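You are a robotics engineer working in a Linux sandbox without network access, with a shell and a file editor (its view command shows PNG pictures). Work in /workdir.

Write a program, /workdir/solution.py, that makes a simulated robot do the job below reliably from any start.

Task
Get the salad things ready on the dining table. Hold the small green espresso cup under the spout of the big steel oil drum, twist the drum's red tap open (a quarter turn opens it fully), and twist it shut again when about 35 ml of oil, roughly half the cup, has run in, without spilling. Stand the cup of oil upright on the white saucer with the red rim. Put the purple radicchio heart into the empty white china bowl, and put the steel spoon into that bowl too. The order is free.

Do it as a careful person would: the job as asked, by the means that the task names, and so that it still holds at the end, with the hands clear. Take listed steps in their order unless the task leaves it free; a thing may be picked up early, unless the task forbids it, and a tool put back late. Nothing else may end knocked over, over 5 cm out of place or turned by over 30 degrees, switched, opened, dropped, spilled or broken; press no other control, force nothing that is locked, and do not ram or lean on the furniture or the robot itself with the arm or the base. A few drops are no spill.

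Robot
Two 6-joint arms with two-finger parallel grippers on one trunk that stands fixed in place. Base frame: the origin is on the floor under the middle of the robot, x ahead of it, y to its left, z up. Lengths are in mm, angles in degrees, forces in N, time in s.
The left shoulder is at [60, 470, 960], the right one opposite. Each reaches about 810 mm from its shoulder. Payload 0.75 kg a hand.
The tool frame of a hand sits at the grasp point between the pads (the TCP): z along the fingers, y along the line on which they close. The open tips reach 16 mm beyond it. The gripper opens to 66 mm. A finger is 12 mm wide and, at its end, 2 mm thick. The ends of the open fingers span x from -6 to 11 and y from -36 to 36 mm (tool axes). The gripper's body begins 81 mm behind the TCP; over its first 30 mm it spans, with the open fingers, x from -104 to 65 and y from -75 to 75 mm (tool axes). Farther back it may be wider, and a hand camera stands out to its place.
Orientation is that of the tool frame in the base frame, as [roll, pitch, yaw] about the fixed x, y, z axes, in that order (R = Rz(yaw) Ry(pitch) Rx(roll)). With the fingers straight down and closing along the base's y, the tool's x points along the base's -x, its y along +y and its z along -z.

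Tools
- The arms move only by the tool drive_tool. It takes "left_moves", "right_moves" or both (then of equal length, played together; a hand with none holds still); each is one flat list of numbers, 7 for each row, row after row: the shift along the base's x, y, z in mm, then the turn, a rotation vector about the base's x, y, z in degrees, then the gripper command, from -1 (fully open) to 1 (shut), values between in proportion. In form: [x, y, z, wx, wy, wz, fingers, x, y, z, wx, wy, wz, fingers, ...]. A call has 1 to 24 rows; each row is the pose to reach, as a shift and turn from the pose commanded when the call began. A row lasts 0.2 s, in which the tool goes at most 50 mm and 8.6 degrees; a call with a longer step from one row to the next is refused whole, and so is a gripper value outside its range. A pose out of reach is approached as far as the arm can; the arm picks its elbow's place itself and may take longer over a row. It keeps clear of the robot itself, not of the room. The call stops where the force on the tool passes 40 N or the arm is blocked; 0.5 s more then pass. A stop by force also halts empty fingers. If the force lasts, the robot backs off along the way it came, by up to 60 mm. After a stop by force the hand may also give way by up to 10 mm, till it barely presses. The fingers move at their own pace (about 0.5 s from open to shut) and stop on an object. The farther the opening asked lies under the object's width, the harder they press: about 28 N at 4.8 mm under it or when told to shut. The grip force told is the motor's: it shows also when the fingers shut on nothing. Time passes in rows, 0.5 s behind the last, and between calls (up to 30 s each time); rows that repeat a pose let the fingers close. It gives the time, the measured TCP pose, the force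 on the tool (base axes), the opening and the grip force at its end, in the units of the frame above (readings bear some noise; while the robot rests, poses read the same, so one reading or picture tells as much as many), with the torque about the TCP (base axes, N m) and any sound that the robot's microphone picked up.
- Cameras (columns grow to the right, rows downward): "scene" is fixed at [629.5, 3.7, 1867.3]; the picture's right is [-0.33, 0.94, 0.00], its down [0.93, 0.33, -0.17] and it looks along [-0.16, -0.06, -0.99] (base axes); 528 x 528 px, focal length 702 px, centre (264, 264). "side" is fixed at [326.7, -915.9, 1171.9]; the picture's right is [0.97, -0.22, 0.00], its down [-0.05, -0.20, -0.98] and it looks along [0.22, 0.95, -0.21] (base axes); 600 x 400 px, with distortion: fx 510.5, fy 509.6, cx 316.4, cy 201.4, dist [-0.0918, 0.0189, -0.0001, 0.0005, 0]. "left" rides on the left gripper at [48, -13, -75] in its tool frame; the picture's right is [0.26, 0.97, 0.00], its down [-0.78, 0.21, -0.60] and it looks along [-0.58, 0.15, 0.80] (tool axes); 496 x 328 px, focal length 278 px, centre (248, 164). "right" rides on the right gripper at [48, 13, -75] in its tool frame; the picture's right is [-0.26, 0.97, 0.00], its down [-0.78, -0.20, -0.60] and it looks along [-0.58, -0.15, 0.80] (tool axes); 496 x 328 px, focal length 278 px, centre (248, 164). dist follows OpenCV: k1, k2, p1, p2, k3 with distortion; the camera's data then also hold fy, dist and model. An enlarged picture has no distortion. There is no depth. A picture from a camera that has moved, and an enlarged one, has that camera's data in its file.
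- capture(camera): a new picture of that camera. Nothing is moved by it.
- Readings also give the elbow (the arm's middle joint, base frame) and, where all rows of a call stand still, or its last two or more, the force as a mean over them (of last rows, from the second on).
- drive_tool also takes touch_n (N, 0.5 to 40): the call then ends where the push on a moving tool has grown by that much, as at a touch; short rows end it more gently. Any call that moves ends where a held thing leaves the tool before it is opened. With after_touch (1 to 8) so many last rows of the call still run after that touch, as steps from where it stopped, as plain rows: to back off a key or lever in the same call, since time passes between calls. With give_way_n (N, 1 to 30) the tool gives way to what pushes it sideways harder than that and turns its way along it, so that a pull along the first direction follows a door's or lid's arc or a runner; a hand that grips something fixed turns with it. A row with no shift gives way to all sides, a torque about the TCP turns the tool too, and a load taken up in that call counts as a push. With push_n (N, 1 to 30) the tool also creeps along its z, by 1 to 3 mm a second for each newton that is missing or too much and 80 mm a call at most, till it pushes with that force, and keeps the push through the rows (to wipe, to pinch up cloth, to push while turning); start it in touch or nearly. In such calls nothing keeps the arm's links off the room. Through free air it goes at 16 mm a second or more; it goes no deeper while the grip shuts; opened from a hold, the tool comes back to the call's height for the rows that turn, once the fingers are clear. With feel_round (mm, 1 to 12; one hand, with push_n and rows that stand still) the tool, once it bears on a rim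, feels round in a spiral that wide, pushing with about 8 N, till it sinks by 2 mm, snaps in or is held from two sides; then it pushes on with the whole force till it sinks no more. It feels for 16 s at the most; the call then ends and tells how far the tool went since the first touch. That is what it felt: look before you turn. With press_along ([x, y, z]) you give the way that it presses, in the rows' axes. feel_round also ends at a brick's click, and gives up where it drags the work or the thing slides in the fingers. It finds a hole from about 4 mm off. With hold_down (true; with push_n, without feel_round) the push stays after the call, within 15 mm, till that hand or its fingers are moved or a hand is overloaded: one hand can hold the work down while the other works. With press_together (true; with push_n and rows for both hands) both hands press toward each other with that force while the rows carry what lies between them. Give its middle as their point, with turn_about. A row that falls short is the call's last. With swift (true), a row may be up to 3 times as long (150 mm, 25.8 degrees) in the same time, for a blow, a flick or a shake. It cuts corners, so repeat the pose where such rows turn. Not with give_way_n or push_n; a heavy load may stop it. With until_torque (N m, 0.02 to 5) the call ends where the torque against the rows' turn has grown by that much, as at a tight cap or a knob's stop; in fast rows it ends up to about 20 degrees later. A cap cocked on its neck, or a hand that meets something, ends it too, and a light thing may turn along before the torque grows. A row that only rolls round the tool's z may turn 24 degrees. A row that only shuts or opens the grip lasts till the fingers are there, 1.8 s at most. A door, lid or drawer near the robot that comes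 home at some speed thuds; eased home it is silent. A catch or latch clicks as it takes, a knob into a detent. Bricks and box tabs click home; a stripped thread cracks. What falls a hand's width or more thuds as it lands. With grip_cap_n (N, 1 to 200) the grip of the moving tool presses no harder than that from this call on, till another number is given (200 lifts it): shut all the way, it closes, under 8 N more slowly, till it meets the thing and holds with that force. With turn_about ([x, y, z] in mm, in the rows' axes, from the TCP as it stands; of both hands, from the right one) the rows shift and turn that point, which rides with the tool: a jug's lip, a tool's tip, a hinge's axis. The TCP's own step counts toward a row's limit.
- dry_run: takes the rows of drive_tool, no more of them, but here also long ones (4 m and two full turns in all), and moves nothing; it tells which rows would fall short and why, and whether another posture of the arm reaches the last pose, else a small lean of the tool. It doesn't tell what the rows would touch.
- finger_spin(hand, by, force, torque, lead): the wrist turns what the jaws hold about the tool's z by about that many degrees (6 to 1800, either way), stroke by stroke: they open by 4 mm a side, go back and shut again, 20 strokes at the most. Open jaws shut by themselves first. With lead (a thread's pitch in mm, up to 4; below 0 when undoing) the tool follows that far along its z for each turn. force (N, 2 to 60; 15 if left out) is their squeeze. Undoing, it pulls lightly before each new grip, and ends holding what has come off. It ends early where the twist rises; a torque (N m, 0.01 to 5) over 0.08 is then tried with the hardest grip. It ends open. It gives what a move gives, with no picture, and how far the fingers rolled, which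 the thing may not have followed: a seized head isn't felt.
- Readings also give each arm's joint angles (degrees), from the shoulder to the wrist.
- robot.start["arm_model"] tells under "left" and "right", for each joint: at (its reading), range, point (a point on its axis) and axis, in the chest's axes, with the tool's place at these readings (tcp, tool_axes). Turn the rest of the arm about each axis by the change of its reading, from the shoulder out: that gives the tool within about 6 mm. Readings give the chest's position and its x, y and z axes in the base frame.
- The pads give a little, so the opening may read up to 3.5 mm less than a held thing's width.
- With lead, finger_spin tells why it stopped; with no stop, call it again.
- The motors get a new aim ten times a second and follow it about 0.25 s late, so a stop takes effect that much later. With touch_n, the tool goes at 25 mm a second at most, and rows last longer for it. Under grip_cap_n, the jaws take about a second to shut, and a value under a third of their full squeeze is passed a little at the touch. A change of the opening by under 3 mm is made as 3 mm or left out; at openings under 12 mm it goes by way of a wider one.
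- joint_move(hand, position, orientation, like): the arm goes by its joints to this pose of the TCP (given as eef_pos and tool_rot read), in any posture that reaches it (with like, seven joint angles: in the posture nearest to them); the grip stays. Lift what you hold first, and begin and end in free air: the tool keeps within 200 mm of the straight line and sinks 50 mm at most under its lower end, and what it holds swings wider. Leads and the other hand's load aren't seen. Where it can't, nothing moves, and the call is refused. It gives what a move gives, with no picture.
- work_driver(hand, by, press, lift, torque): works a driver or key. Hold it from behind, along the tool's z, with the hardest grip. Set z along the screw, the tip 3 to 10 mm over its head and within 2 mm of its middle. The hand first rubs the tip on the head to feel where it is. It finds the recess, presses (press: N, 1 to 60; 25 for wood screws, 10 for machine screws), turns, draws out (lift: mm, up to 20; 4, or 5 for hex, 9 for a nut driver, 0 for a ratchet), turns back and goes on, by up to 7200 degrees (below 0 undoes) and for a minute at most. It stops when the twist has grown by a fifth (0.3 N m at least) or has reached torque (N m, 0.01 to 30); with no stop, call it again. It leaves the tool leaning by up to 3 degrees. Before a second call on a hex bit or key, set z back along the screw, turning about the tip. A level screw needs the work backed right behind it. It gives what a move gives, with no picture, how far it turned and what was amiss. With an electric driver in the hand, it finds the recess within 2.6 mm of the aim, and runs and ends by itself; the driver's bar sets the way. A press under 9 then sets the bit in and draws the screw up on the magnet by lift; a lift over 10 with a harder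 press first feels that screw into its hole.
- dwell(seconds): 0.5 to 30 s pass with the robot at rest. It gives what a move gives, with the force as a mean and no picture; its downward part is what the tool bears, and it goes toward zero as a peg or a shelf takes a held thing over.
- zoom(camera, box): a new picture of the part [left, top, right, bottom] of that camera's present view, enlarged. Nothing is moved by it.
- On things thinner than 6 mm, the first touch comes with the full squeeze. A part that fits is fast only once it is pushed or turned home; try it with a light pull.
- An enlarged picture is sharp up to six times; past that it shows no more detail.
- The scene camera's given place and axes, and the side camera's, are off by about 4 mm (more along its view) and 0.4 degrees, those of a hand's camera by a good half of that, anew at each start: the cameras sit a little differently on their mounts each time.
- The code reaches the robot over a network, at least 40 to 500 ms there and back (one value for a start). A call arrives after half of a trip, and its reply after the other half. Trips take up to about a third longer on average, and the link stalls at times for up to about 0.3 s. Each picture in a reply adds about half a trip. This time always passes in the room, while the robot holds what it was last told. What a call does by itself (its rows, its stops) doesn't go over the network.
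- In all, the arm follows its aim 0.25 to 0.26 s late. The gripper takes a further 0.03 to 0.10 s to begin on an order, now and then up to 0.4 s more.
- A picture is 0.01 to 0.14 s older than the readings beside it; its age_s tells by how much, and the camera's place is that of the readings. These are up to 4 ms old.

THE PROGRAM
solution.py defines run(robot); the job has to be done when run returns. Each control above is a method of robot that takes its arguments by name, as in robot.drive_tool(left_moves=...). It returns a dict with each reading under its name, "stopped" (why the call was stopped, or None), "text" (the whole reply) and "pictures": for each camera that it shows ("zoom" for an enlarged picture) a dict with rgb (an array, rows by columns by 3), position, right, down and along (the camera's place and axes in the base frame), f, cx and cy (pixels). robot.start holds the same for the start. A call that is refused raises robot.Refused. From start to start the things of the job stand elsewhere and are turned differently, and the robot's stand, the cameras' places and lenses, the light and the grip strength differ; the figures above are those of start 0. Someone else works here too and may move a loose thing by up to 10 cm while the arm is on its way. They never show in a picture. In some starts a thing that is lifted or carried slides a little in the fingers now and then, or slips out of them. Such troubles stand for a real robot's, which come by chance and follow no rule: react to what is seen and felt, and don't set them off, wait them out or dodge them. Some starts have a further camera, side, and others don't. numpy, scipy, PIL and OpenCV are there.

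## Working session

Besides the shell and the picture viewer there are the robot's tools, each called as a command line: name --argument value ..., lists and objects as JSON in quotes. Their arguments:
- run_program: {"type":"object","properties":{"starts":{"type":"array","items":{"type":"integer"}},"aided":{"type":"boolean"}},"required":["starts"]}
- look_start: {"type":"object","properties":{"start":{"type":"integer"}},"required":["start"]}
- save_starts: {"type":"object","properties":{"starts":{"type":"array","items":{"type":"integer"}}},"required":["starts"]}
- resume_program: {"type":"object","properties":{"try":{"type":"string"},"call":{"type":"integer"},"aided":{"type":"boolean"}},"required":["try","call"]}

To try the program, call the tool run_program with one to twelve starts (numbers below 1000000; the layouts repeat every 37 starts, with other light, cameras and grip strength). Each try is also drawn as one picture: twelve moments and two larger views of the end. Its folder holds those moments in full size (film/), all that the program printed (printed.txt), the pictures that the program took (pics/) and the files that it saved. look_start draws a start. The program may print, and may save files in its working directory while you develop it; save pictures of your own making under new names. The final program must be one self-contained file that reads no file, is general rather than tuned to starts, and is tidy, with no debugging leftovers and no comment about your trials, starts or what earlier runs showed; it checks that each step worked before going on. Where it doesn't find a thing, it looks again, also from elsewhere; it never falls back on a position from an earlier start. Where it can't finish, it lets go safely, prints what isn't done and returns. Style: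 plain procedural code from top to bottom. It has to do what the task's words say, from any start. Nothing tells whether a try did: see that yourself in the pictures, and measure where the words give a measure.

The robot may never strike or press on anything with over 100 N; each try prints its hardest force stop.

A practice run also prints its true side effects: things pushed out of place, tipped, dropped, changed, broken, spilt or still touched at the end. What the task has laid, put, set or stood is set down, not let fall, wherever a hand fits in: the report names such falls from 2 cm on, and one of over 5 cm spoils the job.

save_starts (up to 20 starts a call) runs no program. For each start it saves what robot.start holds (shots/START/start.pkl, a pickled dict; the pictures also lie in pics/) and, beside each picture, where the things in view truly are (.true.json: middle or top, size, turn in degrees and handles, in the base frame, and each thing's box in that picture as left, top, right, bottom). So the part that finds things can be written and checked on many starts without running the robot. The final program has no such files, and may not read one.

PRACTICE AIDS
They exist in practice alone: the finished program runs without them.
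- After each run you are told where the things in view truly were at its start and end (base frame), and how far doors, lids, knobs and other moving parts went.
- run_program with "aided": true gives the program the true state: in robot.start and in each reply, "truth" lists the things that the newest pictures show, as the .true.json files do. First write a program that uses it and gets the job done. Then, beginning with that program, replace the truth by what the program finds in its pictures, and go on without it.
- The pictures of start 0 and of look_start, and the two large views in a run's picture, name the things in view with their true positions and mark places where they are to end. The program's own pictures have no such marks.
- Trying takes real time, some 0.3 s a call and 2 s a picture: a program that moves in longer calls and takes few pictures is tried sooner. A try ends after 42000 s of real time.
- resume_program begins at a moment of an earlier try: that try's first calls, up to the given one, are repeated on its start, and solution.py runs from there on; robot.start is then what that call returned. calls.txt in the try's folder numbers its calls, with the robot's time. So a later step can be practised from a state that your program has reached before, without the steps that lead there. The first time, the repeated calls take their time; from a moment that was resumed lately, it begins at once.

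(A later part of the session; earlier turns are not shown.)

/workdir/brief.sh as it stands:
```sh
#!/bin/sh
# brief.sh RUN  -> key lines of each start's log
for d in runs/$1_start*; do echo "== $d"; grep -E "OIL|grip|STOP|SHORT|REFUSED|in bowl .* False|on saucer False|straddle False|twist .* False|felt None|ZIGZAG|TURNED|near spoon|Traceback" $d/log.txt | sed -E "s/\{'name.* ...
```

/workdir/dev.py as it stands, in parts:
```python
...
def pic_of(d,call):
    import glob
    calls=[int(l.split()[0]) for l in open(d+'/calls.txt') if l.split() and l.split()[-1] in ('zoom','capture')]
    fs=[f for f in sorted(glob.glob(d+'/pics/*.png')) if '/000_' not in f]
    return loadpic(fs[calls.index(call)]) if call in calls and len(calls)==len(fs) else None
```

run_program --starts '[58,61,62,40,76,78,79,80,81,82,83,84]' --aided true

```text
start 58: the program ran to its end; ended at 458 s after 239 calls; force stops 5, the hardest at 40 N; side effects: my cup tipped; spilled 28 ml or g; spilled 9 ml, which were soaked up; my cup is still touched; something was spilt; picture: runs/036_start58/film.png
truly, at the start (base frame, mm): espresso cup middle [458.0, 103.0, 816.0], turned -48.0 degrees; saucer middle [382.0, 28.0, 797.0], turned 135.0 degrees; radicchio heart middle [658.0, -35.0, 816.0], turned 135.0 degrees; china bowl middle [700.0, -219.0, 829.0], turned 135.0 degrees; spoon middle [491.0, -75.0, 799.0], turned -138.0 degrees; oil tap middle [592.0, 54.0, 904.0], turned to 0.0 degrees (shut 0.0, open 90.0)
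truly, at the end (base frame, mm): espresso cup middle [578.0, -69.0, 915.0], turned 1.0 degrees; saucer middle [382.0, 28.0, 797.0], turned 135.0 degrees; radicchio heart middle [656.0, -220.0, 832.0], turned 95.0 degrees; china bowl middle [688.0, -222.0, 829.0], turned 136.0 degrees; spoon middle [724.0, -250.0, 846.0], turned 141.0 degrees; oil tap middle [593.0, 54.0, 904.0], turned to -0.0 degrees (shut 0.0, open 90.0); oil drum middle [717.0, 183.0, 1032.0], turned -44.0 degrees; board game box middle [742.0, 207.0, 816.0], turned 136.0 degrees; peach middle [899.0, -109.0, 915.0], turned -85.0 degrees; peach middle [905.0, -31.0, 918.0], turned 40.0 degrees; peach middle [933.0, -76.0, 968.0], turned -130.0 degrees; peach middle [964.0, -76.0, 901.0], turned -94.0 degrees; terracotta bowl middle [965.0, -74.0, 902.0], turned 147.0 degrees; peach middle [963.0, -149.0, 917.0], turned -97.0 degrees; wooden riser middle [965.0, -74.0, 824.0], turned 135.0 degrees; peach middle [973.0, 1.0, 917.0], turned 27.0 degrees
truly, parts that move: oil tap turns from 0 (shut) to 90 (open) degrees: 0 at the start, 0 to 0.1 on the way, -0 at the end
read 34.7

start 61: the program ran to its end; ended at 452 s after 237 calls; force stops 5, the hardest at 40 N; side effects: espresso cup was let fall 4 cm into its place; picture: runs/036_start61/film.png
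truly, at the start (base frame, mm): espresso cup middle [460.0, 134.0, 816.0], turned 135.0 degrees; saucer middle [375.0, -4.0, 797.0], turned 35.0 degrees; radicchio heart middle [658.0, -35.0, 816.0], turned 135.0 degrees; china bowl middle [700.0, -219.0, 829.0], turned 135.0 degrees; spoon middle [532.0, -137.0, 799.0], turned 30.0 degrees; oil tap middle [592.0, 54.0, 904.0], turned to 0.0 degrees (shut 0.0, open 90.0)
truly, at the end (base frame, mm): espresso cup middle [388.0, -17.0, 824.0], turned 64.0 degrees; saucer middle [375.0, -5.0, 797.0], turned 36.0 degrees; radicchio heart middle [673.0, -204.0, 829.0], turned 105.0 degrees; china bowl middle [698.0, -219.0, 829.0], turned 135.0 degrees; spoon middle [730.0, -257.0, 846.0], turned 124.0 degrees; oil tap middle [588.0, 61.0, 904.0], turned to -0.0 degrees (shut 0.0, open 90.0); oil drum middle [716.0, 186.0, 1032.0], turned -45.0 degrees; board game box middle [741.0, 210.0, 816.0], turned 135.0 degrees; peach middle [899.0, -109.0, 915.0], turned -85.0 degrees; peach middle [905.0, -31.0, 918.0], turned 40.0 degrees; peach middle [932.0, -76.0, 968.0], turned -130.0 degrees; peach middle [964.0, -76.0, 901.0], turned -94.0 degrees; terracotta bowl middle [965.0, -74.0, 902.0], turned 147.0 degrees; wooden riser middle [965.0, -74.0, 824.0], turned 135.0 degrees; peach middle [963.0, -149.0, 917.0], turned -97.0 degrees
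truly, parts that move: oil tap turns from 0 (shut) to 90 (open) degrees: 0 at the start, 0 to 0 on the way, -0 at the end
solution.py:1393: UserWarning: Gimbal lock detected. Setting third angle to zero since it is not possible to uniquely determine all angles.
  r=f(*a,**k); after(r,*a,**k); return r
read 33.8

start 62: the program ran to its end; ended at 407 s after 211 calls; force stops 7, the hardest at 40 N; side effects: my cup tipped; spilled 32 ml or g; my cup is still touched; something was spilt; picture: runs/036_start62/film.png
truly, at the start (base frame, mm): espresso cup middle [460.0, 134.0, 816.0], turned 135.0 degrees; saucer middle [443.0, -21.0, 797.0], turned -138.0 degrees; radicchio heart middle [658.0, -35.0, 816.0], turned 135.0 degrees; china bowl middle [700.0, -219.0, 829.0], turned 135.0 degrees; spoon middle [516.0, -120.0, 799.0], turned -135.0 degrees; oil tap middle [592.0, 54.0, 904.0], turned to 0.0 degrees (shut 0.0, open 90.0); oil drum middle [718.0, 181.0, 1032.0], turned -45.0 degrees; oil drum lid middle [743.0, 206.0, 1214.0], turned -45.0 degrees
truly, at the end (base frame, mm): espresso cup middle [527.0, -92.0, 921.0], turned 146.0 degrees; saucer middle [443.0, -21.0, 797.0], turned -138.0 degrees; radicchio heart middle [724.0, -210.0, 831.0], turned 143.0 degrees; china bowl middle [700.0, -227.0, 829.0], turned 129.0 degrees; spoon middle [711.0, -272.0, 842.0], turned 126.0 degrees; oil tap middle [592.0, 54.0, 904.0], turned to 0.0 degrees (shut 0.0, open 90.0); oil drum middle [717.0, 181.0, 1032.0], turned -45.0 degrees; board game box middle [742.0, 206.0, 816.0], turned 135.0 degrees; peach middle [899.0, -109.0, 915.0], turned -85.0 degrees; peach middle [905.0, -31.0, 918.0], turned 40.0 degrees; peach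 middle [932.0, -76.0, 968.0], turned -130.0 degrees; peach middle [964.0, -76.0, 901.0], turned -94.0 degrees; terracotta bowl middle [965.0, -74.0, 902.0], turned 147.0 degrees; peach middle [963.0, -149.0, 917.0], turned -97.0 degrees; wooden riser middle [965.0, -74.0, 824.0], turned 135.0 degrees
truly, parts that move: oil tap turns from 0 (shut) to 90 (open) degrees: 0 at the start, 0 to 0 on the way, 0 at the end
read 33.4

start 40: the program ran to its end; ended at 418 s after 236 calls; force stops 1, the hardest at 40 N; side effects: my cup tipped; spilled 7 ml or g; my cup is still touched; something was spilt; picture: runs/036_start40/film.png
truly, at the start (base frame, mm): espresso cup middle [531.0, 134.0, 816.0], turned 135.0 degrees; saucer middle [432.0, 53.0, 797.0], turned -125.0 degrees; radicchio heart middle [672.0, -69.0, 816.0], turned 102.0 degrees; china bowl middle [771.0, -219.0, 829.0], turned 135.0 degrees; spoon middle [557.0, -47.0, 799.0], turned 50.0 degrees; oil tap middle [662.0, 54.0, 904.0], turned to 0.0 degrees (shut 0.0, open 90.0)
truly, at the end (base frame, mm): espresso cup middle [608.0, -69.0, 894.0], turned 172.0 degrees; saucer middle [432.0, 53.0, 797.0], turned -125.0 degrees; radicchio heart middle [745.0, -200.0, 824.0], turned 99.0 degrees; china bowl middle [770.0, -219.0, 829.0], turned 136.0 degrees; spoon middle [802.0, -250.0, 846.0], turned 112.0 degrees; oil tap middle [662.0, 55.0, 904.0], turned to -0.0 degrees (shut 0.0, open 90.0); board game box middle [812.0, 207.0, 816.0], turned 136.0 degrees; oil drum middle [787.0, 183.0, 1032.0], turned -45.0 degrees; peach middle [970.0, -109.0, 915.0], turned -85.0 degrees; peach middle [975.0, -31.0, 918.0], turned 40.0 degrees; peach middle [1003.0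, -76.0, 968.0], turned -130.0 degrees; peach middle [1035.0, -76.0, 901.0], turned -94.0 degrees; terracotta bowl middle [1036.0, -74.0, 902.0], turned 147.0 degrees; wooden riser middle [1036.0, -74.0, 824.0], turned 135.0 degrees; peach middle [1033.0, -149.0, 917.0], turned -97.0 degrees
truly, parts that move: oil tap turns from 0 (shut) to 90 (open) degrees: 0 at the start, 0 to 0 on the way, -0 at the end
Not done: the cup is not half full of oil (the tap could not be shut).
read 0.0

start 76: the program ran to its end; ended at 362 s after 205 calls; force stops 0; side effects: my cup tipped; spilled 27 ml or g; spilled 8 ml, which were soaked up; my cup is still touched; something was spilt; picture: runs/036_start76/film.png
truly, at the start (base frame, mm): espresso cup middle [467.0, 96.0, 816.0], turned 140.0 degrees; saucer middle [381.0, 4.0, 797.0], turned -69.0 degrees; radicchio heart middle [658.0, -35.0, 816.0], turned 135.0 degrees; china bowl middle [700.0, -219.0, 829.0], turned 135.0 degrees; spoon middle [505.0, -98.0, 799.0], turned -158.0 degrees; oil tap middle [592.0, 54.0, 904.0], turned to 0.0 degrees (shut 0.0, open 90.0)
truly, at the end (base frame, mm): espresso cup middle [553.0, -75.0, 922.0], turned -179.0 degrees; saucer middle [381.0, 4.0, 797.0], turned -69.0 degrees; radicchio heart middle [719.0, -199.0, 832.0], turned 142.0 degrees; china bowl middle [695.0, -218.0, 829.0], turned 136.0 degrees; spoon middle [718.0, -254.0, 843.0], turned 143.0 degrees; oil tap middle [593.0, 54.0, 904.0], turned to -0.0 degrees (shut 0.0, open 90.0); oil drum middle [718.0, 181.0, 1032.0], turned -44.0 degrees; board game box middle [742.0, 206.0, 816.0], turned 136.0 degrees; peach middle [899.0, -109.0, 915.0], turned -85.0 degrees;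 peach middle [905.0, -31.0, 918.0], turned 40.0 degrees; peach middle [933.0, -76.0, 968.0], turned -130.0 degrees; terracotta bowl middle [965.0, -74.0, 902.0], turned 147.0 degrees; peach middle [963.0, -149.0, 917.0], turned -97.0 degrees; wooden riser middle [965.0, -74.0, 824.0], turned 135.0 degrees
truly, parts that move: oil tap turns from 0 (shut) to 90 (open) degrees: 0 at the start, 0 to 0 on the way, -0 at the end
read 34.7

start 78: the program ran to its end; ended at 387 s after 199 calls; force stops 0; side effects: my cup tipped; spilled 30 ml or g; spilled 4 ml, which were soaked up; my cup is still touched; something was spilt; my cup does not stay where it was left; picture: runs/036_start78/film.png
truly, at the start (base frame, mm): espresso cup middle [460.0, 134.0, 816.0], turned 135.0 degrees; saucer middle [494.0, 8.0, 797.0], turned -42.0 degrees; radicchio heart middle [658.0, -35.0, 816.0], turned 135.0 degrees; china bowl middle [700.0, -219.0, 829.0], turned 135.0 degrees; spoon middle [530.0, -136.0, 799.0], turned -151.0 degrees; oil tap middle [592.0, 54.0, 904.0], turned to 0.0 degrees (shut 0.0, open 90.0)
truly, at the end (base frame, mm): espresso cup middle [535.0, -86.0, 917.0], turned 164.0 degrees; saucer middle [494.0, 8.0, 797.0], turned -42.0 degrees; radicchio heart middle [696.0, -251.0, 822.0], turned 81.0 degrees; china bowl middle [685.0, -235.0, 829.0], turned 135.0 degrees; spoon middle [683.0, -185.0, 846.0], turned -119.0 degrees; oil tap middle [591.0, 55.0, 904.0], turned to -0.0 degrees (shut 0.0, open 90.0); oil drum middle [717.0, 182.0, 1032.0], turned -45.0 degrees; board game box middle [742.0, 206.0, 816.0], turned 135.0 degrees; peach middle [899.0, -109.0, 915.0], turned -85.0 degrees; peach middle [905.0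, -31.0, 918.0], turned 40.0 degrees; peach middle [932.0, -76.0, 968.0], turned -130.0 degrees; terracotta bowl middle [965.0, -74.0, 902.0], turned 147.0 degrees; peach middle [963.0, -149.0, 917.0], turned -97.0 degrees; wooden riser middle [965.0, -74.0, 824.0], turned 135.0 degrees; peach middle [973.0, 1.0, 917.0], turned 27.0 degrees
truly, parts that move: oil tap turns from 0 (shut) to 90 (open) degrees: 0 at the start, 0 to 0 on the way, -0 at the end
read 34.3

start 79: the program ran to its end; ended at 405 s after 204 calls; force stops 0; side effects: my cup tipped; spilled 28 ml or g; spilled 6 ml, which were soaked up; my cup is still touched; something was spilt; picture: runs/036_start79/film.png
truly, at the start (base frame, mm): espresso cup middle [460.0, 134.0, 816.0], turned 135.0 degrees; saucer middle [398.0, -4.0, 797.0], turned 126.0 degrees; radicchio heart middle [658.0, -35.0, 816.0], turned 135.0 degrees; china bowl middle [700.0, -219.0, 829.0], turned 135.0 degrees; spoon middle [526.0, -103.0, 799.0], turned -166.0 degrees; oil tap middle [592.0, 54.0, 904.0], turned to 0.0 degrees (shut 0.0, open 90.0)
truly, at the end (base frame, mm): espresso cup middle [556.0, -74.0, 923.0], turned 169.0 degrees; saucer middle [398.0, -4.0, 797.0], turned 126.0 degrees; radicchio heart middle [702.0, -261.0, 827.0], turned 124.0 degrees; china bowl middle [704.0, -227.0, 829.0], turned 133.0 degrees; spoon middle [731.0, -194.0, 846.0], turned -129.0 degrees; oil tap middle [593.0, 54.0, 904.0], turned to -0.0 degrees (shut 0.0, open 90.0); oil drum middle [718.0, 182.0, 1032.0], turned -44.0 degrees; board game box middle [743.0, 207.0, 816.0], turned 136.0 degrees; peach middle [899.0, -109.0, 915.0], turned -85.0 degrees; peach middle [905.0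, -31.0, 918.0], turned 40.0 degrees; peach middle [933.0, -76.0, 968.0], turned -130.0 degrees; peach middle [964.0, -76.0, 901.0], turned -94.0 degrees; terracotta bowl middle [965.0, -74.0, 902.0], turned 147.0 degrees; peach middle [963.0, -149.0, 917.0], turned -97.0 degrees; wooden riser middle [965.0, -74.0, 824.0], turned 135.0 degrees; peach middle [973.0, 1.0, 917.0], turned 27.0 degrees
truly, parts that move: oil tap turns from 0 (shut) to 90 (open) degrees: 0 at the start, 0 to 0 on the way, -0 at the end
read 33.8

start 80: the program ran to its end; ended at 355 s after 203 calls; force stops 0; side effects: my cup tipped; spilled 30 ml or g; spilled 5 ml, which were soaked up; my cup is still touched; something was spilt; picture: runs/036_start80/film.png
truly, at the start (base frame, mm): espresso cup middle [433.0, 118.0, 816.0], turned 137.0 degrees; saucer middle [339.0, 36.0, 797.0], turned 148.0 degrees; radicchio heart middle [614.0, -59.0, 816.0], turned -40.0 degrees; china bowl middle [700.0, -219.0, 829.0], turned 135.0 degrees; spoon middle [465.0, -72.0, 799.0], turned 30.0 degrees; oil tap middle [592.0, 54.0, 904.0], turned to 0.0 degrees (shut 0.0, open 90.0)
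truly, at the end (base frame, mm): espresso cup middle [550.0, -83.0, 918.0], turned 143.0 degrees; saucer middle [339.0, 36.0, 797.0], turned 148.0 degrees; radicchio heart middle [684.0, -235.0, 822.0], turned -56.0 degrees; china bowl middle [700.0, -219.0, 829.0], turned 135.0 degrees; spoon middle [717.0, -179.0, 846.0], turned -93.0 degrees; oil tap middle [594.0, 54.0, 904.0], turned to 0.7 degrees (shut 0.0, open 90.0); oil drum middle [718.0, 182.0, 1032.0], turned -44.0 degrees; board game box middle [742.0, 207.0, 816.0], turned 136.0 degrees; peach middle [899.0, -109.0, 915.0], turned -85.0 degrees; peach middle [905.0, -31.0, 918.0], turned 40.0 degrees; peach middle [933.0, -76.0, 968.0], turned -130.0 degrees; peach middle [964.0, -76.0, 901.0], turned -94.0 degrees; terracotta bowl middle [965.0, -74.0, 902.0], turned 147.0 degrees; peach middle [963.0, -149.0, 917.0], turned -97.0 degrees; wooden riser middle [965.0, -74.0, 824.0], turned 135.0 degrees; peach middle [973.0, 1.0, 917.0], turned 27.0 degrees
truly, parts that move: oil tap turns from 0 (shut) to 90 (open) degrees: 0 at the start, 0 to 0.7 on the way, 0.7 at the end
read 34.3

start 81: the program ran to its end; ended at 351 s after 201 calls; force stops 0; side effects: my cup tipped; spilled 28 ml or g; spilled 6 ml, which were soaked up; my cup is still touched; something was spilt; picture: runs/036_start81/film.png
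truly, at the start (base frame, mm): espresso cup middle [460.0, 134.0, 816.0], turned 135.0 degrees; saucer middle [374.0, 2.0, 797.0], turned 114.0 degrees; radicchio heart middle [658.0, -35.0, 816.0], turned 135.0 degrees; china bowl middle [700.0, -219.0, 829.0], turned 135.0 degrees; spoon middle [499.0, -81.0, 799.0], turned 23.0 degrees; oil tap middle [592.0, 54.0, 904.0], turned to 0.0 degrees (shut 0.0, open 90.0)
truly, at the end (base frame, mm): espresso cup middle [559.0, -86.0, 940.0], turned 148.0 degrees; saucer middle [374.0, 2.0, 797.0], turned 114.0 degrees; radicchio heart middle [669.0, -206.0, 834.0], turned 95.0 degrees; china bowl middle [699.0, -219.0, 829.0], turned 135.0 degrees; spoon middle [720.0, -255.0, 844.0], turned 128.0 degrees; oil tap middle [593.0, 54.0, 904.0], turned to 0.0 degrees (shut 0.0, open 90.0); oil drum middle [717.0, 181.0, 1032.0], turned -44.0 degrees; peach middle [899.0, -109.0, 915.0], turned -85.0 degrees; peach middle [905.0, -31.0, 918.0], turned 40.0 degrees; board game box middle [742.0, 206.0, 816.0], turned 136.0 degrees; peach middle [933.0, -76.0, 968.0], turned -130.0 degrees; peach middle [964.0, -76.0, 901.0], turned -94.0 degrees; terracotta bowl middle [965.0, -74.0, 902.0], turned 147.0 degrees; peach middle [963.0, -149.0, 917.0], turned -97.0 degrees; wooden riser middle [965.0, -74.0, 824.0], turned 135.0 degrees; peach middle [973.0, 1.0, 917.0], turned 27.0 degrees
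truly, parts that move: oil tap turns from 0 (shut) to 90 (open) degrees: 0 at the start, 0 to 0 on the way, 0 at the end
read 33.8

start 82: the program ran to its end; ended at 407 s after 200 calls; force stops 0; side effects: my cup tipped; spilled 31 ml or g; spilled 4 ml, which were soaked up; my cup is still touched; something was spilt; picture: runs/036_start82/film.png
truly, at the start (base frame, mm): espresso cup middle [446.0, 131.0, 816.0], turned 132.0 degrees; saucer middle [363.0, 17.0, 797.0], turned -13.0 degrees; radicchio heart middle [658.0, -35.0, 816.0], turned 135.0 degrees; china bowl middle [700.0, -219.0, 829.0], turned 135.0 degrees; spoon middle [494.0, -99.0, 799.0], turned -167.0 degrees; oil tap middle [592.0, 54.0, 904.0], turned to 0.0 degrees (shut 0.0, open 90.0)
truly, at the end (base frame, mm): espresso cup middle [540.0, -83.0, 918.0], turned 138.0 degrees; saucer middle [363.0, 17.0, 797.0], turned -13.0 degrees; radicchio heart middle [728.0, -213.0, 832.0], turned 144.0 degrees; china bowl middle [700.0, -223.0, 829.0], turned 133.0 degrees; spoon middle [712.0, -263.0, 840.0], turned 122.0 degrees; oil tap middle [594.0, 53.0, 904.0], turned to 0.0 degrees (shut 0.0, open 90.0); oil drum middle [718.0, 181.0, 1032.0], turned -44.0 degrees; board game box middle [743.0, 206.0, 816.0], turned 136.0 degrees; peach middle [899.0, -109.0, 915.0], turned -85.0 degrees; peach middle [905.0, -31.0, 918.0], turned 40.0 degrees; peach middle [933.0, -76.0, 968.0], turned -130.0 degrees; peach middle [964.0, -76.0, 901.0], turned -94.0 degrees; terracotta bowl middle [965.0, -74.0, 902.0], turned 147.0 degrees; peach middle [963.0, -149.0, 917.0], turned -97.0 degrees; wooden riser middle [965.0, -74.0, 824.0], turned 135.0 degrees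; peach middle [973.0, 1.0, 917.0], turned 27.0 degrees
truly, parts that move: oil tap turns from 0 (shut) to 90 (open) degrees: 0 at the start, 0 to 0 on the way, 0 at the end
read 33.8

start 83: the program ran to its end; ended at 373 s after 219 calls; force stops 1, the hardest at 40 N; side effects: my cup tipped; spilled 30 ml or g; spilled 5 ml, which were soaked up; my cup is still touched; something was spilt; picture: runs/036_start83/film.png
truly, at the start (base frame, mm): espresso cup middle [410.0, 139.0, 816.0], turned -52.0 degrees; saucer middle [443.0, -16.0, 797.0], turned 17.0 degrees; radicchio heart middle [658.0, -35.0, 816.0], turned 135.0 degrees; china bowl middle [700.0, -219.0, 829.0], turned 135.0 degrees; spoon middle [548.0, -139.0, 799.0], turned -119.0 degrees; oil tap middle [592.0, 54.0, 904.0], turned to 0.0 degrees (shut 0.0, open 90.0)
truly, at the end (base frame, mm): espresso cup middle [536.0, -103.0, 908.0], turned 0.0 degrees; saucer middle [443.0, -16.0, 797.0], turned 17.0 degrees; radicchio heart middle [726.0, -203.0, 835.0], turned 128.0 degrees; china bowl middle [699.0, -221.0, 829.0], turned 134.0 degrees; spoon middle [705.0, -261.0, 839.0], turned 105.0 degrees; oil tap middle [592.0, 54.0, 904.0], turned to 0.0 degrees (shut 0.0, open 90.0); oil drum middle [718.0, 181.0, 1032.0], turned -45.0 degrees; peach middle [899.0, -109.0, 915.0], turned -85.0 degrees; board game box middle [742.0, 206.0, 816.0], turned 135.0 degrees; peach middle [905.0, -31.0, 918.0], turned 40.0 degrees; peach middle [933.0, -76.0, 968.0], turned -130.0 degrees; peach middle [963.0, -149.0, 917.0], turned -97.0 degrees; terracotta bowl middle [965.0, -74.0, 902.0], turned 147.0 degrees; wooden riser middle [965.0, -74.0, 824.0],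 turned 135.0 degrees
truly, parts that move: oil tap turns from 0 (shut) to 90 (open) degrees: 0 at the start, 0 to 0 on the way, 0 at the end
read 36.9

start 84: the program ran to its end; ended at 484 s after 275 calls; force stops 0; side effects: my cup tipped; spilled 32 ml or g; my cup is still touched; something was spilt; picture: runs/036_start84/film.png
truly, at the start (base frame, mm): espresso cup middle [460.0, 205.0, 816.0], turned 135.0 degrees; saucer middle [379.0, 65.0, 797.0], turned -64.0 degrees; radicchio heart middle [658.0, 35.0, 816.0], turned 135.0 degrees; china bowl middle [700.0, -148.0, 829.0], turned 135.0 degrees; spoon middle [487.0, 2.0, 799.0], turned 53.0 degrees; oil tap middle [592.0, 125.0, 904.0], turned to 0.0 degrees (shut 0.0, open 90.0); oil drum middle [718.0, 252.0, 1032.0], turned -45.0 degrees
truly, at the end (base frame, mm): espresso cup middle [540.0, -17.0, 919.0], turned 146.0 degrees; saucer middle [379.0, 65.0, 797.0], turned -64.0 degrees; radicchio heart middle [673.0, -125.0, 828.0], turned 102.0 degrees; china bowl middle [698.0, -147.0, 829.0], turned 134.0 degrees; spoon middle [712.0, -184.0, 844.0], turned 99.0 degrees; oil tap middle [594.0, 124.0, 904.0], turned to 0.0 degrees (shut 0.0, open 90.0); oil drum middle [717.0, 254.0, 1032.0], turned -44.0 degrees; peach middle [899.0, -38.0, 915.0], turned -85.0 degrees; board game box middle [741.0, 278.0, 816.0], turned 136.0 degrees; peach middle [905.0, 40.0, 918.0], turned 40.0 degrees; peach middle [932.0, -6.0, 968.0], turned -130.0 degrees; peach middle [964.0, -6.0, 901.0], turned -94.0 degrees; terracotta bowl middle [965.0, -4.0, 902.0], turned 147.0 degrees; peach middle [963.0, -78.0, 917.0], turned -97.0 degrees; wooden riser middle [965.0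, -4.0, 824.0], turned 135.0 degrees
truly, parts that move: oil tap turns from 0 (shut) to 90 (open) degrees: 0 at the start, 0 to 0 on the way, 0 at the end
Not done: the cup is not half full of oil (the tap could not be shut).
read 22.2
```

```bash
cd /workdir; ./brief.sh 036 | cut -c1-1500
```

```text
== runs/036_start40
[18 19s] near spoon q0.93 err [ 9.4 10.1 -0. ]; [26 35s] grip spoon True 4.2 bias [ 8.8 -3.2  2.2]; [33 52s] STOPPED drive_tool stopped in row 4 (right hand): the force on the tool passed its limit at 40 N (the; [33 52s]   r 4 at [ 766.8 -236.5  868.7] [ 13.  41. -97.] err [-1.5 -1.7 -8.2] rot 0.8 gap 0.0 q [ 20.  64.  3; [52 83s] grip radicchio True 56.6 bias [-11.7  -5.9   0.3]; [76 123s] grip cup True 51.8 bias [-10.6 -10.6  -4.2]; [87 144s] grip cup True 51.5 bias [-11.2  -7.   -4.8]; [199 338s] grip cup True 52.1 bias [ -8.2 -12.    0.5]; [229 384s] grip cup True 53.2 bias [ -9.6 -10.1  -1.5]; 
== runs/036_start58
[18 19s] near spoon q0.90 err [ 1.2  5.9 -0.1]; [26 35s] grip spoon True 0.0 bias [ 1.9  6.  -0.4]; [28 39s] STOPPED drive_tool stopped in row 5 (right hand): the force on the tool passed its limit at 40 N (the; [28 39s]   r 19 at [510.9 -76.3 877.5] [27. 84. -7.] err [-177.3  170.   -56.6] rot 73.1 gap 0.0 q [42. 55. 37; [28 39s] ZIGZAG 32 89; [30 47s] STOPPED drive_tool stopped in row 11 (right hand): the force on the tool passed its limit at 40 N (th; [30 47s]   r 89 at [549.  -97.4 905.2] [24. 77.  2.] err [-139.2  148.9  -28.9] rot 58.9 gap 0.0 q [38. 51. 39; [30 47s] ZIGZAG 33 87; [33 59s] STOPPED drive_tool stopped in row 3 (right hand): the force on the tool passed its limit at 40 N (the; [33 59s]   r 87 at [ 600.1 -139.7  952.2] [18. 67. 16.] err [-88.1 106.6  18.1] rot 37.9 gap 0.0 q [33. 46. 41; [33 59s] ZIGZAG 30 75; [60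 116s] grip radicchio True 53.4 bias [ 11.  -10.    0.2]; [70 136s] STOPPED drive_tool stopped in row 3 (right hand): the force on the tool passed its limit at 40 N (th; [70 136s]   r 27 at [ 655.2 -232.5  935.6] [12. 69. 11.] err [ 285.   182.8 -124.3] rot 16.6 gap 66.0 q [23. 5; [70 136s] ZIGZAG 50 98; [72 145s] STOPPED drive_tool stopped in row 11 (right hand): the force on the tool passed its limit at 40 N (t; [72 145s]   r 98 at [ 648.7 -244.2  969.6] [14. 67. 12.] err [278.5 171.1 -90.3] rot 14.6 gap 66.0 q [22. 45. ; [72 145s] ZIGZAG 57 102; [91 186s] grip cup True 52.4 bias [-14.5 -32.1  12.8]; [105 213s] grip cup True 53.7 bias [-21.6 -33.
== runs/036_start61
[18 20s] near spoon q0.87 err [-4.   0.8 -0. ]; [26 35s] grip spoon True 0.0 bias [-0.3 -0.1 -1.5]; [36 57s] STOPPED drive_tool stopped in row 4 (right hand): the force on the tool passed its limit at 40 N (the; [36 57s]   r 8 at [ 702.3 -254.8  860.8] [  -1.   60. -140.] err [ 16.9  -0.3 -69.1] rot 0.5 gap 33.9 q [  22.; [36 57s] ZIGZAG 11 44; [37 59s] STOPPED drive_tool stopped in row 8 (right hand): the force on the tool passed its limit at 40 N (the; [37 59s]   r 44 at [ 700.1 -254.2  852.4] [  -2.   60. -141.] err [ 14.7   0.3 -77.5] rot 1.3 gap 33.9 q [  22; [37 59s] ZIGZAG 14 56; [56 101s] grip radicchio True 53.7 bias [  6.5 -11.1  -4.8]; [64 119s] STOPPED drive_tool stopped in row 1 (right hand): the force on the tool passed its limit at 40 N (th; [66 122s] STOPPED drive_tool stopped in row 3 (right hand): the force on the tool passed its limit at 40 N (th; [66 122s]   r 26 at [ 657.6 -227.7  913.6] [34. 67. 30.] err [ 287.4  187.6 -146.3] rot 18.9 gap 65.7 q [20. 5; [66 122s] ZIGZAG 47 83; [67 128s] STOPPED drive_tool stopped in row 23 (right hand): the force on the tool passed its limit at 40 N (t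; [67 128s]   r 83 at [ 658.1 -232.2  927.9] [32. 66. 28.] err [ 287.9  183.1 -132. ] rot 17.9 gap 65.7 q [20. 4; [67 128s] ZIGZAG 57 102; [86 170s] grip cup True 51.0 bias [ -1.6 -17.7  -7.9]; [99 196s] grip cup True 52.2 bias [-4.7 -8.6 -8.2]; [139 263s] OIL 10.2 elev 48 ; [152 284s] OIL 25.9 elev 48 ; [189 346s] OIL 33.8 elev 48 ; [229 418s] grip cup True 54.0 bias [ -0
== runs/036_start62
[18 21s] near spoon q0.85 err [  1.6 -15.7  -0. ]; [25 35s] grip spoon True 4.3 bias [  7.5 -18.8  -1.8]; [51 86s] grip radicchio True 57.4 bias [ 6.3 -6.5 -8.9]; [57 100s] STOPPED drive_tool stopped in row 4 (right hand): the force on the tool passed its limit at 40 N (th; [57 100s]   r 4 at [ 720.7 -213.3  828.4] [ 27.  55. -17.] err [-1.8 -1.2 -6.5] rot 0.7 gap 57.1 q [ 20.  65. ; [60 104s] STOPPED drive_tool stopped in row 4 (right hand): the force on the tool passed its limit at 40 N (th; [60 104s]   r 8 at [ 714.7 -215.7  839.1] [ 28.  56. -16.] err [ 17.6   9.1 -70.8] rot 0.8 gap 66.1 q [ 20.  6; [60 104s] ZIGZAG 11 44; [61 107s] STOPPED drive_tool stopped in row 12 (right hand): the force on the tool passed its limit at 40 N (t; [61 107s]   r 44 at [ 713.7 -216.3  846.7] [ 27.  56. -16.] err [ 16.6   8.5 -63.2] rot 0.6 gap 66.1 q [ 20.  ; [61 107s] ZIGZAG 12 48; [62 110s] STOPPED drive_tool stopped in row 11 (right hand): the force on the tool passed its limit at 40 N (t; [62 110s]   r 48 at [ 713.  -215.3  856. ] [ 28.  55. -16.] err [ 15.9   9.5 -53.9] rot 0.2 gap 66.1 q [ 20.  ; [62 110s] ZIGZAG 14 56; [63 113s] STOPPED drive_tool stopped in row 11 (right hand): the force on the tool passed its limit at 40 N (t; [63 113s]   r 56 at [ 710.7 -216.4  851.6] [ 28.  56. -16.] err [ 13.6   8.4 -58.3] rot 0.8 gap 66.1 q [ 20.  ; [64 114s] STOPPED drive_tool stopped in row 4 (right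 hand): the force on the tool passed its limit at 40 N (th; [64 114s]   r 27 at [ 705.7 -219.
== runs/036_start76
[18 20s] near spoon q0.93 err [-0.8  4.7  0. ]; [26 35s] grip spoon True 5.0 bias [1.9 4.9 1.2]; [51 82s] grip radicchio True 54.2 bias [-0.2 -7.5 -0.7]; [77 127s] grip cup True 54.6 bias [-10.6 -11.1   4.5]; [89 149s] grip cup True 54.6 bias [-12.6 -13.2   2.1]; [128 216s] OIL 11.2 elev 48 ; [140 236s] OIL 24.7 elev 48 ; [156 259s] OIL 34.7 elev 48 ; [198 330s] grip cup True 53.9 bias [-11.2 -12.7  -0.7]; 
== runs/036_start78
[18 23s] near spoon q0.88 err [ 5.5 -0.7 -0. ]; [26 40s] grip spoon True 5.9 bias [ 10.  -10.5  -0.6]; [50 88s] grip radicchio True 54.2 bias [-14.1   3.   -2.6]; [75 136s] grip cup True 52.3 bias [-0.1  0.4 -5.5]; [86 160s] grip cup True 51.1 bias [ 1.7  3.9 -6.7]; [128 238s] OIL 12.2 elev 47 ; [141 260s] OIL 24.3 elev 47 ; [152 280s] OIL 34.3 elev 46 ; [193 358s] grip cup True 55.0 bias [7.9 3.3 1.7]; 
== runs/036_start79
[18 23s] near spoon q0.84 err [ -8.3 -10.4  -0. ]; [25 38s] grip spoon True 4.8 bias [-5.2 -9.7  0.1]; [49 89s] grip radicchio True 57.0 bias [ 15.  -29.8  -3.1]; [74 139s] grip cup True 52.5 bias [ -6.  -24.9   3.7]; [88 168s] grip cup True 52.8 bias [-12.6 -15.6   1.7]; [130 246s] OIL 11.2 elev 47 ; [142 268s] OIL 23.9 elev 46 ; [157 292s] OIL 33.8 elev 47 ; [197 372s] grip cup True 52.2 bias [-14.5 -13.6  -4.5]; 
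== runs/036_start80
[18 18s] near spoon q0.91 err [12.7 -1.8  0. ]; [26 33s] grip spoon True 4.4 bias [ 8.6 -4.4 -2.3]; [51 82s] grip radicchio True 58.5 bias [-12.3  -1.2   0.9]; [76 124s] grip cup True 53.5 bias [-11.3  -9.7  -4.7]; [88 147s] grip cup True 53.5 bias [-12.6  -6.   -6.8]; [127 213s] OIL 10.2 elev 48 ; [142 234s] OIL 24.3 elev 47 ; [154 253s] OIL 34.3 elev 47 ; [196 321s] grip cup True 54.3 bias [-10.6  -1.2  -5.6]; 
== runs/036_start81
[18 18s] near spoon q0.90 err [ 0.9 -4.9 -0. ]; [26 32s] grip spoon True 5.8 bias [-2.7 -1.6 -1.2]; [52 82s] grip radicchio True 55.4 bias [ 1.2 -6.4 -1.5]; [77 125s] grip cup True 52.2 bias [-5.4  5.5  3.8]; [88 146s] grip cup True 51.8 bias [-5.1  1.9  4.9]; [128 212s] OIL 11.9 elev 47 ; [140 230s] OIL 24.3 elev 46 ; [153 249s] OIL 33.8 elev 47 ; [194 319s] grip cup True 53.8 bias [-9.  -2.7  5.2]; 
== runs/036_start82
[18 23s] near spoon q0.91 err [  0.2 -13.4  -0. ]; [26 40s] grip spoon True 5.1 bias [  7.3 -15.   -1.9]; [51 92s] grip radicchio True 57.3 bias [  8.8 -20.   -4.7]; [75 142s] grip cup True 51.8 bias [ 4.9 -6.  -4.8]; [87 169s] grip cup True 51.8 bias [ 3.8 -1.8 -6.1]; [129 248s] OIL 9.6 elev 47 ; [141 270s] OIL 25.1 elev 46 ; [152 290s] OIL 33.8 elev 46 ; [193 372s] grip cup True 54.4 bias [ 7.6  0.1 -6.3]; 
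== runs/036_start83
[18 18s] near spoon q0.88 err [ 4.  -8.  -0.1]; [26 34s] grip spoon True 0.0 bias [12.1 -6.5 -2. ]; [52 83s] grip radicchio True 56.4 bias [ 6.1 -0.6 -4.7]; [59 100s] STOPPED drive_tool stopped in row 5 (right hand): the force on the tool passed its limit at 40 N (th; [59 100s]   r 5 at [ 710.9 -207.6  843.7] [ 29.  56. -25.] err [ 0.7 -0.5  1.2] rot 0.4 gap 55.4 q [ 21.  63. ; [78 129s] grip cup True 52.0 bias [15.  33.1 -5.2]; [88 148s] grip cup True 51.0 bias [16.5 26.6 -3.6]; [127 214s] OIL 11.5 elev 47 ; [140 234s] OIL 28.8 elev 46 ; [156 256s] OIL 32.1 elev 46 ; [169 274s] OIL 36.9 elev 47 ; [213 345s] grip cup True 52.7 bias [30.7 23.   5. ]; 
== runs/036_start84
[18 20s] near spoon q0.83 err [-2.  -6.2 -0.1]; [26 39s] grip spoon True 0.0 bias [ 2.8 -7.2 -0.4]; [52 90s] grip radicchio True 52.9 bias [-3.1  0.1 -1.1]; [78 138s] grip cup True 52.9 bias [ 3.3  6.  -3.2]; [89 159s] grip cup True 52.6 bias [ 5.1  6.4 -1.2]; [130 228s] OIL 9.9 elev 48 ; [142 248s] OIL 22.2 elev 47 ; [237 403s] grip cup True 52.2 bias [ 9.3  6.4 -1.3]; [268 452s] grip cup True 54.4 bias [11.1  2.5 -0.1]; 
```

```bash
cd /workdir && grep -nE "top lever|twist|felt|swivel r" runs/036_start40/log.txt | cut -c1-260 | head -40; grep -nE "top lever|twist|felt|OIL" runs/036_start84/log.txt | cut -c1-160 | head -40
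```

```text
1:[4 4s] top lever [682.1  84.3 904.  225.1] q1.00 true [ 679.   71.  904. -135.    0.] err [ 3.1 13.3 -0. ]
58:[67 107s] top lever [682.   84.2 904.  225.1] q1.00 true [ 679.   71.  904. -135.    0.] err [ 3.  13.2 -0. ]
106:[116 195s] felt [677.9  72.8 897.  225.1   0.    0. ] scene [682.   84.2 904.  225.1   0.    0. ] true [ 679.   71.  904. -135.    0.    0.]
111:[120 200s]   swivel r [ 1.  11.5 19.  19. ] -> 6.2 at [638.4  40.9 898.5] gap 26.9 dq [0.6, 0.0, 0.0, -0.1, 1.1, -0.4, -0.9] F [ 7.  2. -4.] tap -0.0 [678.0, 72.0, 903.0]
112:[121 204s]   swivel r [  2.2 -20.2 -37.9 -37.9 -37.9 -37.9 -37.9 -37.9 -37.9 -37.9 -37.9 -15.8   8.2  25.2  25.2] -> 7.2 at [637.   41.  895.8] gap 27.2 dq [0.6, 0.0, 0.0, 0.2, 0.4, -0.3, -0.6] F [ 3. -4. -2.] tap -0.0 [678.0, 72.0, 902.0]
113:[121 204s] twist 8 True
114:[122 205s]   swivel r [-4. -4. -4.] -> 0.2 at [636.9  40.9 895.5] gap 38.1 dq [0.0, 0.0, 0.0, -0.1, -2.4, -0.2, 2.2] F [-5. -5.  6.] tap 0.0 [679.0, 71.0, 902.0]
117:[125 210s] top lever [681.4  82.2 904.  224.1] q0.48 true [ 679.   71.  904. -135.    0.] err [ 2.4 11.2 -0. ]
123:[130 219s]   swivel r [ 1.  15.5 27.  27. ] -> 6.7 at [633.   36.3 900.2] gap 26.3 dq [0.6, 0.1, 0.0, -0.6, -2.3, -0.6, 2.3] F [ -1. -12.   5.] tap -0.0 [678.0, 72.0, 903.0]
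124:[131 221s]   swivel r [-4. -4. -4.] -> -2.9 at [637.   36.  909.4] gap 38.4 dq [-0.3, -0.1, 0.0, -1.4, -4.3, -0.1, 4.3] F [-6. -7.  6.] tap 0.0 [679.0, 70.0, 902.0]
127:[134 226s] top lever [683.4  79.6 904.  220.2] q0.48 true [ 679.   71.  904. -135.    0.] err [ 4.4  8.6 -0. ]
132:[138 234s]   swivel r [ 1.  18.5 33.  33. ] -> 8.5 at [630.9  36.2 893.9] gap 26.9 dq [0.7, 0.1, 0.0, 0.4, 1.4, -0.2, -1.4] F [10.  1. -8.] tap -0.0 [677.0, 72.0, 902.0]
133:[139 235s]   swivel r [-4. -4. -4.] -> -2.1 at [631.4  33.7 890.9] gap 38.1 dq [-0.1, -0.1, 0.0, 0.7, 3.0, 0.0, -3.1] F [ 8. 10. -8.] tap 0.0 [679.0, 71.0, 902.0]
136:[142 240s] top lever [683.3  79.7 904.  220.6] q0.48 true [ 679.   71.  904. -135.    0.] err [ 4.3  8.7 -0. ]
143:[148 250s]   swivel r [ 1.  21.5 39.  39. ] -> 7.5 at [629.9  37.6 897. ] gap 27.7 dq [0.7, 0.0, 0.0, 0.0, 0.3, -0.6, -0.2] F [  1. -13.   4.] tap -0.0 [677.0, 73.0, 902.0]
144:[149 252s]   swivel r [-4. -4. -4.] -> -1.9 at [631.5  36.4 898.6] gap 37.5 dq [-0.2, 0.0, 0.0, -0.1, -0.3, 0.1, 0.2] F [-3. -6.  4.] tap 0.0 [678.0, 72.0, 902.0]
147:[152 256s] top lever [676.5  86.9 904.  230.9] q0.44 true [ 678.   72.  904. -135.    0.] err [-1.5 14.9 -0. ]
154:[158 266s]   swivel r [ 1.  24.5 45.  45. ] -> 12.3 at [629.5  38.8 896.7] gap 27.7 dq [1.1, 0.2, 0.0, -0.3, 1.5, -0.6, -1.3] F [ 5. -8. -0.] tap -0.0 [676.0, 74.0, 903.0]
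155:[159 268s]   swivel r [-4. -4. -4.] -> -1.6 at [633.4  40.2 907.8] gap 37.5 dq [-0.1, 0.0, 0.0, -1.6, -3.0, -0.4, 2.9] F [-6. -8.  9.] tap -0.0 [677.0, 73.0, 902.0]
158:[162 273s] top lever [672.2  91.2 904.  237.8] q0.44 true [ 677.   73.  904. -135.    0.] err [-4.8 18.2 -0. ]
166:[169 284s]   swivel r [ 1.  27.5 51.  51. ] -> 13.2 at [629.   40.5 897.5] gap 27.7 dq [1.2, 0.1, 0.0, 0.0, 1.1, -0.7, -1.0] F [ 7. -7. -4.] tap -0.0 [675.0, 75.0, 902.0]
183:[190 322s] top lever [681.5  85.5 904.  225.6] q1.00 true [ 678.   72.  904. -135.    0.] err [ 3.5 13.5 -0. ]
1:[4 4s] top lever [605.5 145.7 904.  222.8] q1.00 true [ 608.  142.  904. -135.    0.] err [-2.5  3.7 -0. ]
57:[69 122s] top lever [605.5 145.7 904.  222.8] q1.00 true [ 608.  142.  904. -135.    0.] err [-2.5  3.7 -0. ]
104:[116 209s] felt [605.4 146.5 903.6 222.8   0.    0. ] scene [605.5 145.7 904.  222.8   0.    0. ] true [ 608.  142.  904. -135.    0.    0.]
114:[124 222s] twist 8 True
118:[128 228s] top lever [605.2 146.2 904.  224.2] q1.00 true [ 609.  142.  904. -135.    0.] err [-3.8  4.2 -0. ]
120:[130 228s] OIL 9.9 [597.1 144.9 832.2   0.    1.6  -0.7] elev 48 {'name': 'espresso cup', 'centre': [600.0, 151.0, 822.0], 'size': [77.0, 55.0, 52.0], 'yaw'
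128:[136 242s] twist 13 True
132:[140 248s] top lever [605.2 145.7 904.  224.6] q0.98 true [ 609.  142.  904. -135.    0.] err [-3.8  3.7 -0. ]
134:[142 248s] OIL 22.2 [597.4 145.2 832.6   0.    1.3  -0.7] elev 47 {'name': 'espresso cup', 'centre': [600.0, 151.0, 822.0], 'size': [77.0, 55.0, 52.0], 'yaw
145:[151 264s] twist 12 True
149:[155 270s] top lever [607.3 147.2 904.  225.1] q1.00 true [ 609.  141.  904. -135.    0.] err [-1.7  6.2 -0. ]
161:[166 287s] top lever [606.2 145.3 904.  225.1] q0.98 true [ 610.  141.  904. -135.    0.] err [-3.8  4.3 -0. ]
170:[174 300s] top lever [608.2 146.5 904.  225.8] q1.00 true [ 610.  141.  904. -135.    0.] err [-1.8  5.5 -0. ]
183:[186 319s] top lever [608.1 147.3 904.  225.7] q1.00 true [ 610.  141.  904. -135.    0.] err [-1.9  6.3 -0. ]
198:[200 339s] top lever [606.5 145.7 904.  225.5] q1.00 true [ 610.  141.  904. -135.    0.] err [-3.5  4.7 -0. ]
223:[228 389s] top lever [607.2 145.3 904.  224.4] q1.00 true [ 610.  141.  904. -135.    0.] err [-2.8  4.3 -0. ]
```

```bash
cd /workdir && python - <<'EOF'
import dev,numpy as np,cv2,glob
from PIL import Image
ims=[]
for d,n in (('runs/036_start40',4),('runs/036_start40',125),('runs/036_start40',134),('runs/036_start84',4),('runs/036_start84',155)):
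    p=dev.pic_of(d,n); ims.append(cv2.resize(p['rgb'],(400,400))); print(p['position'])
f=sorted(glob.glob('runs/036_start40/o125*'))[0]; ims.append(cv2.resize(np.array(Image.open(f)),(400,400)))
Image.fromarray(np.vstack([np.hstack(ims[:3]),np.hstack(ims[3:])])).save('/tmp/m.png')
EOF
```

```text
[ 360.4  371.2 2038.8]
[ 360.4  371.2 2038.8]
[ 360.4  371.2 2038.8]
[ 614.5 -233.4 1815.3]
[ 614.5 -233.4 1815.3]
```

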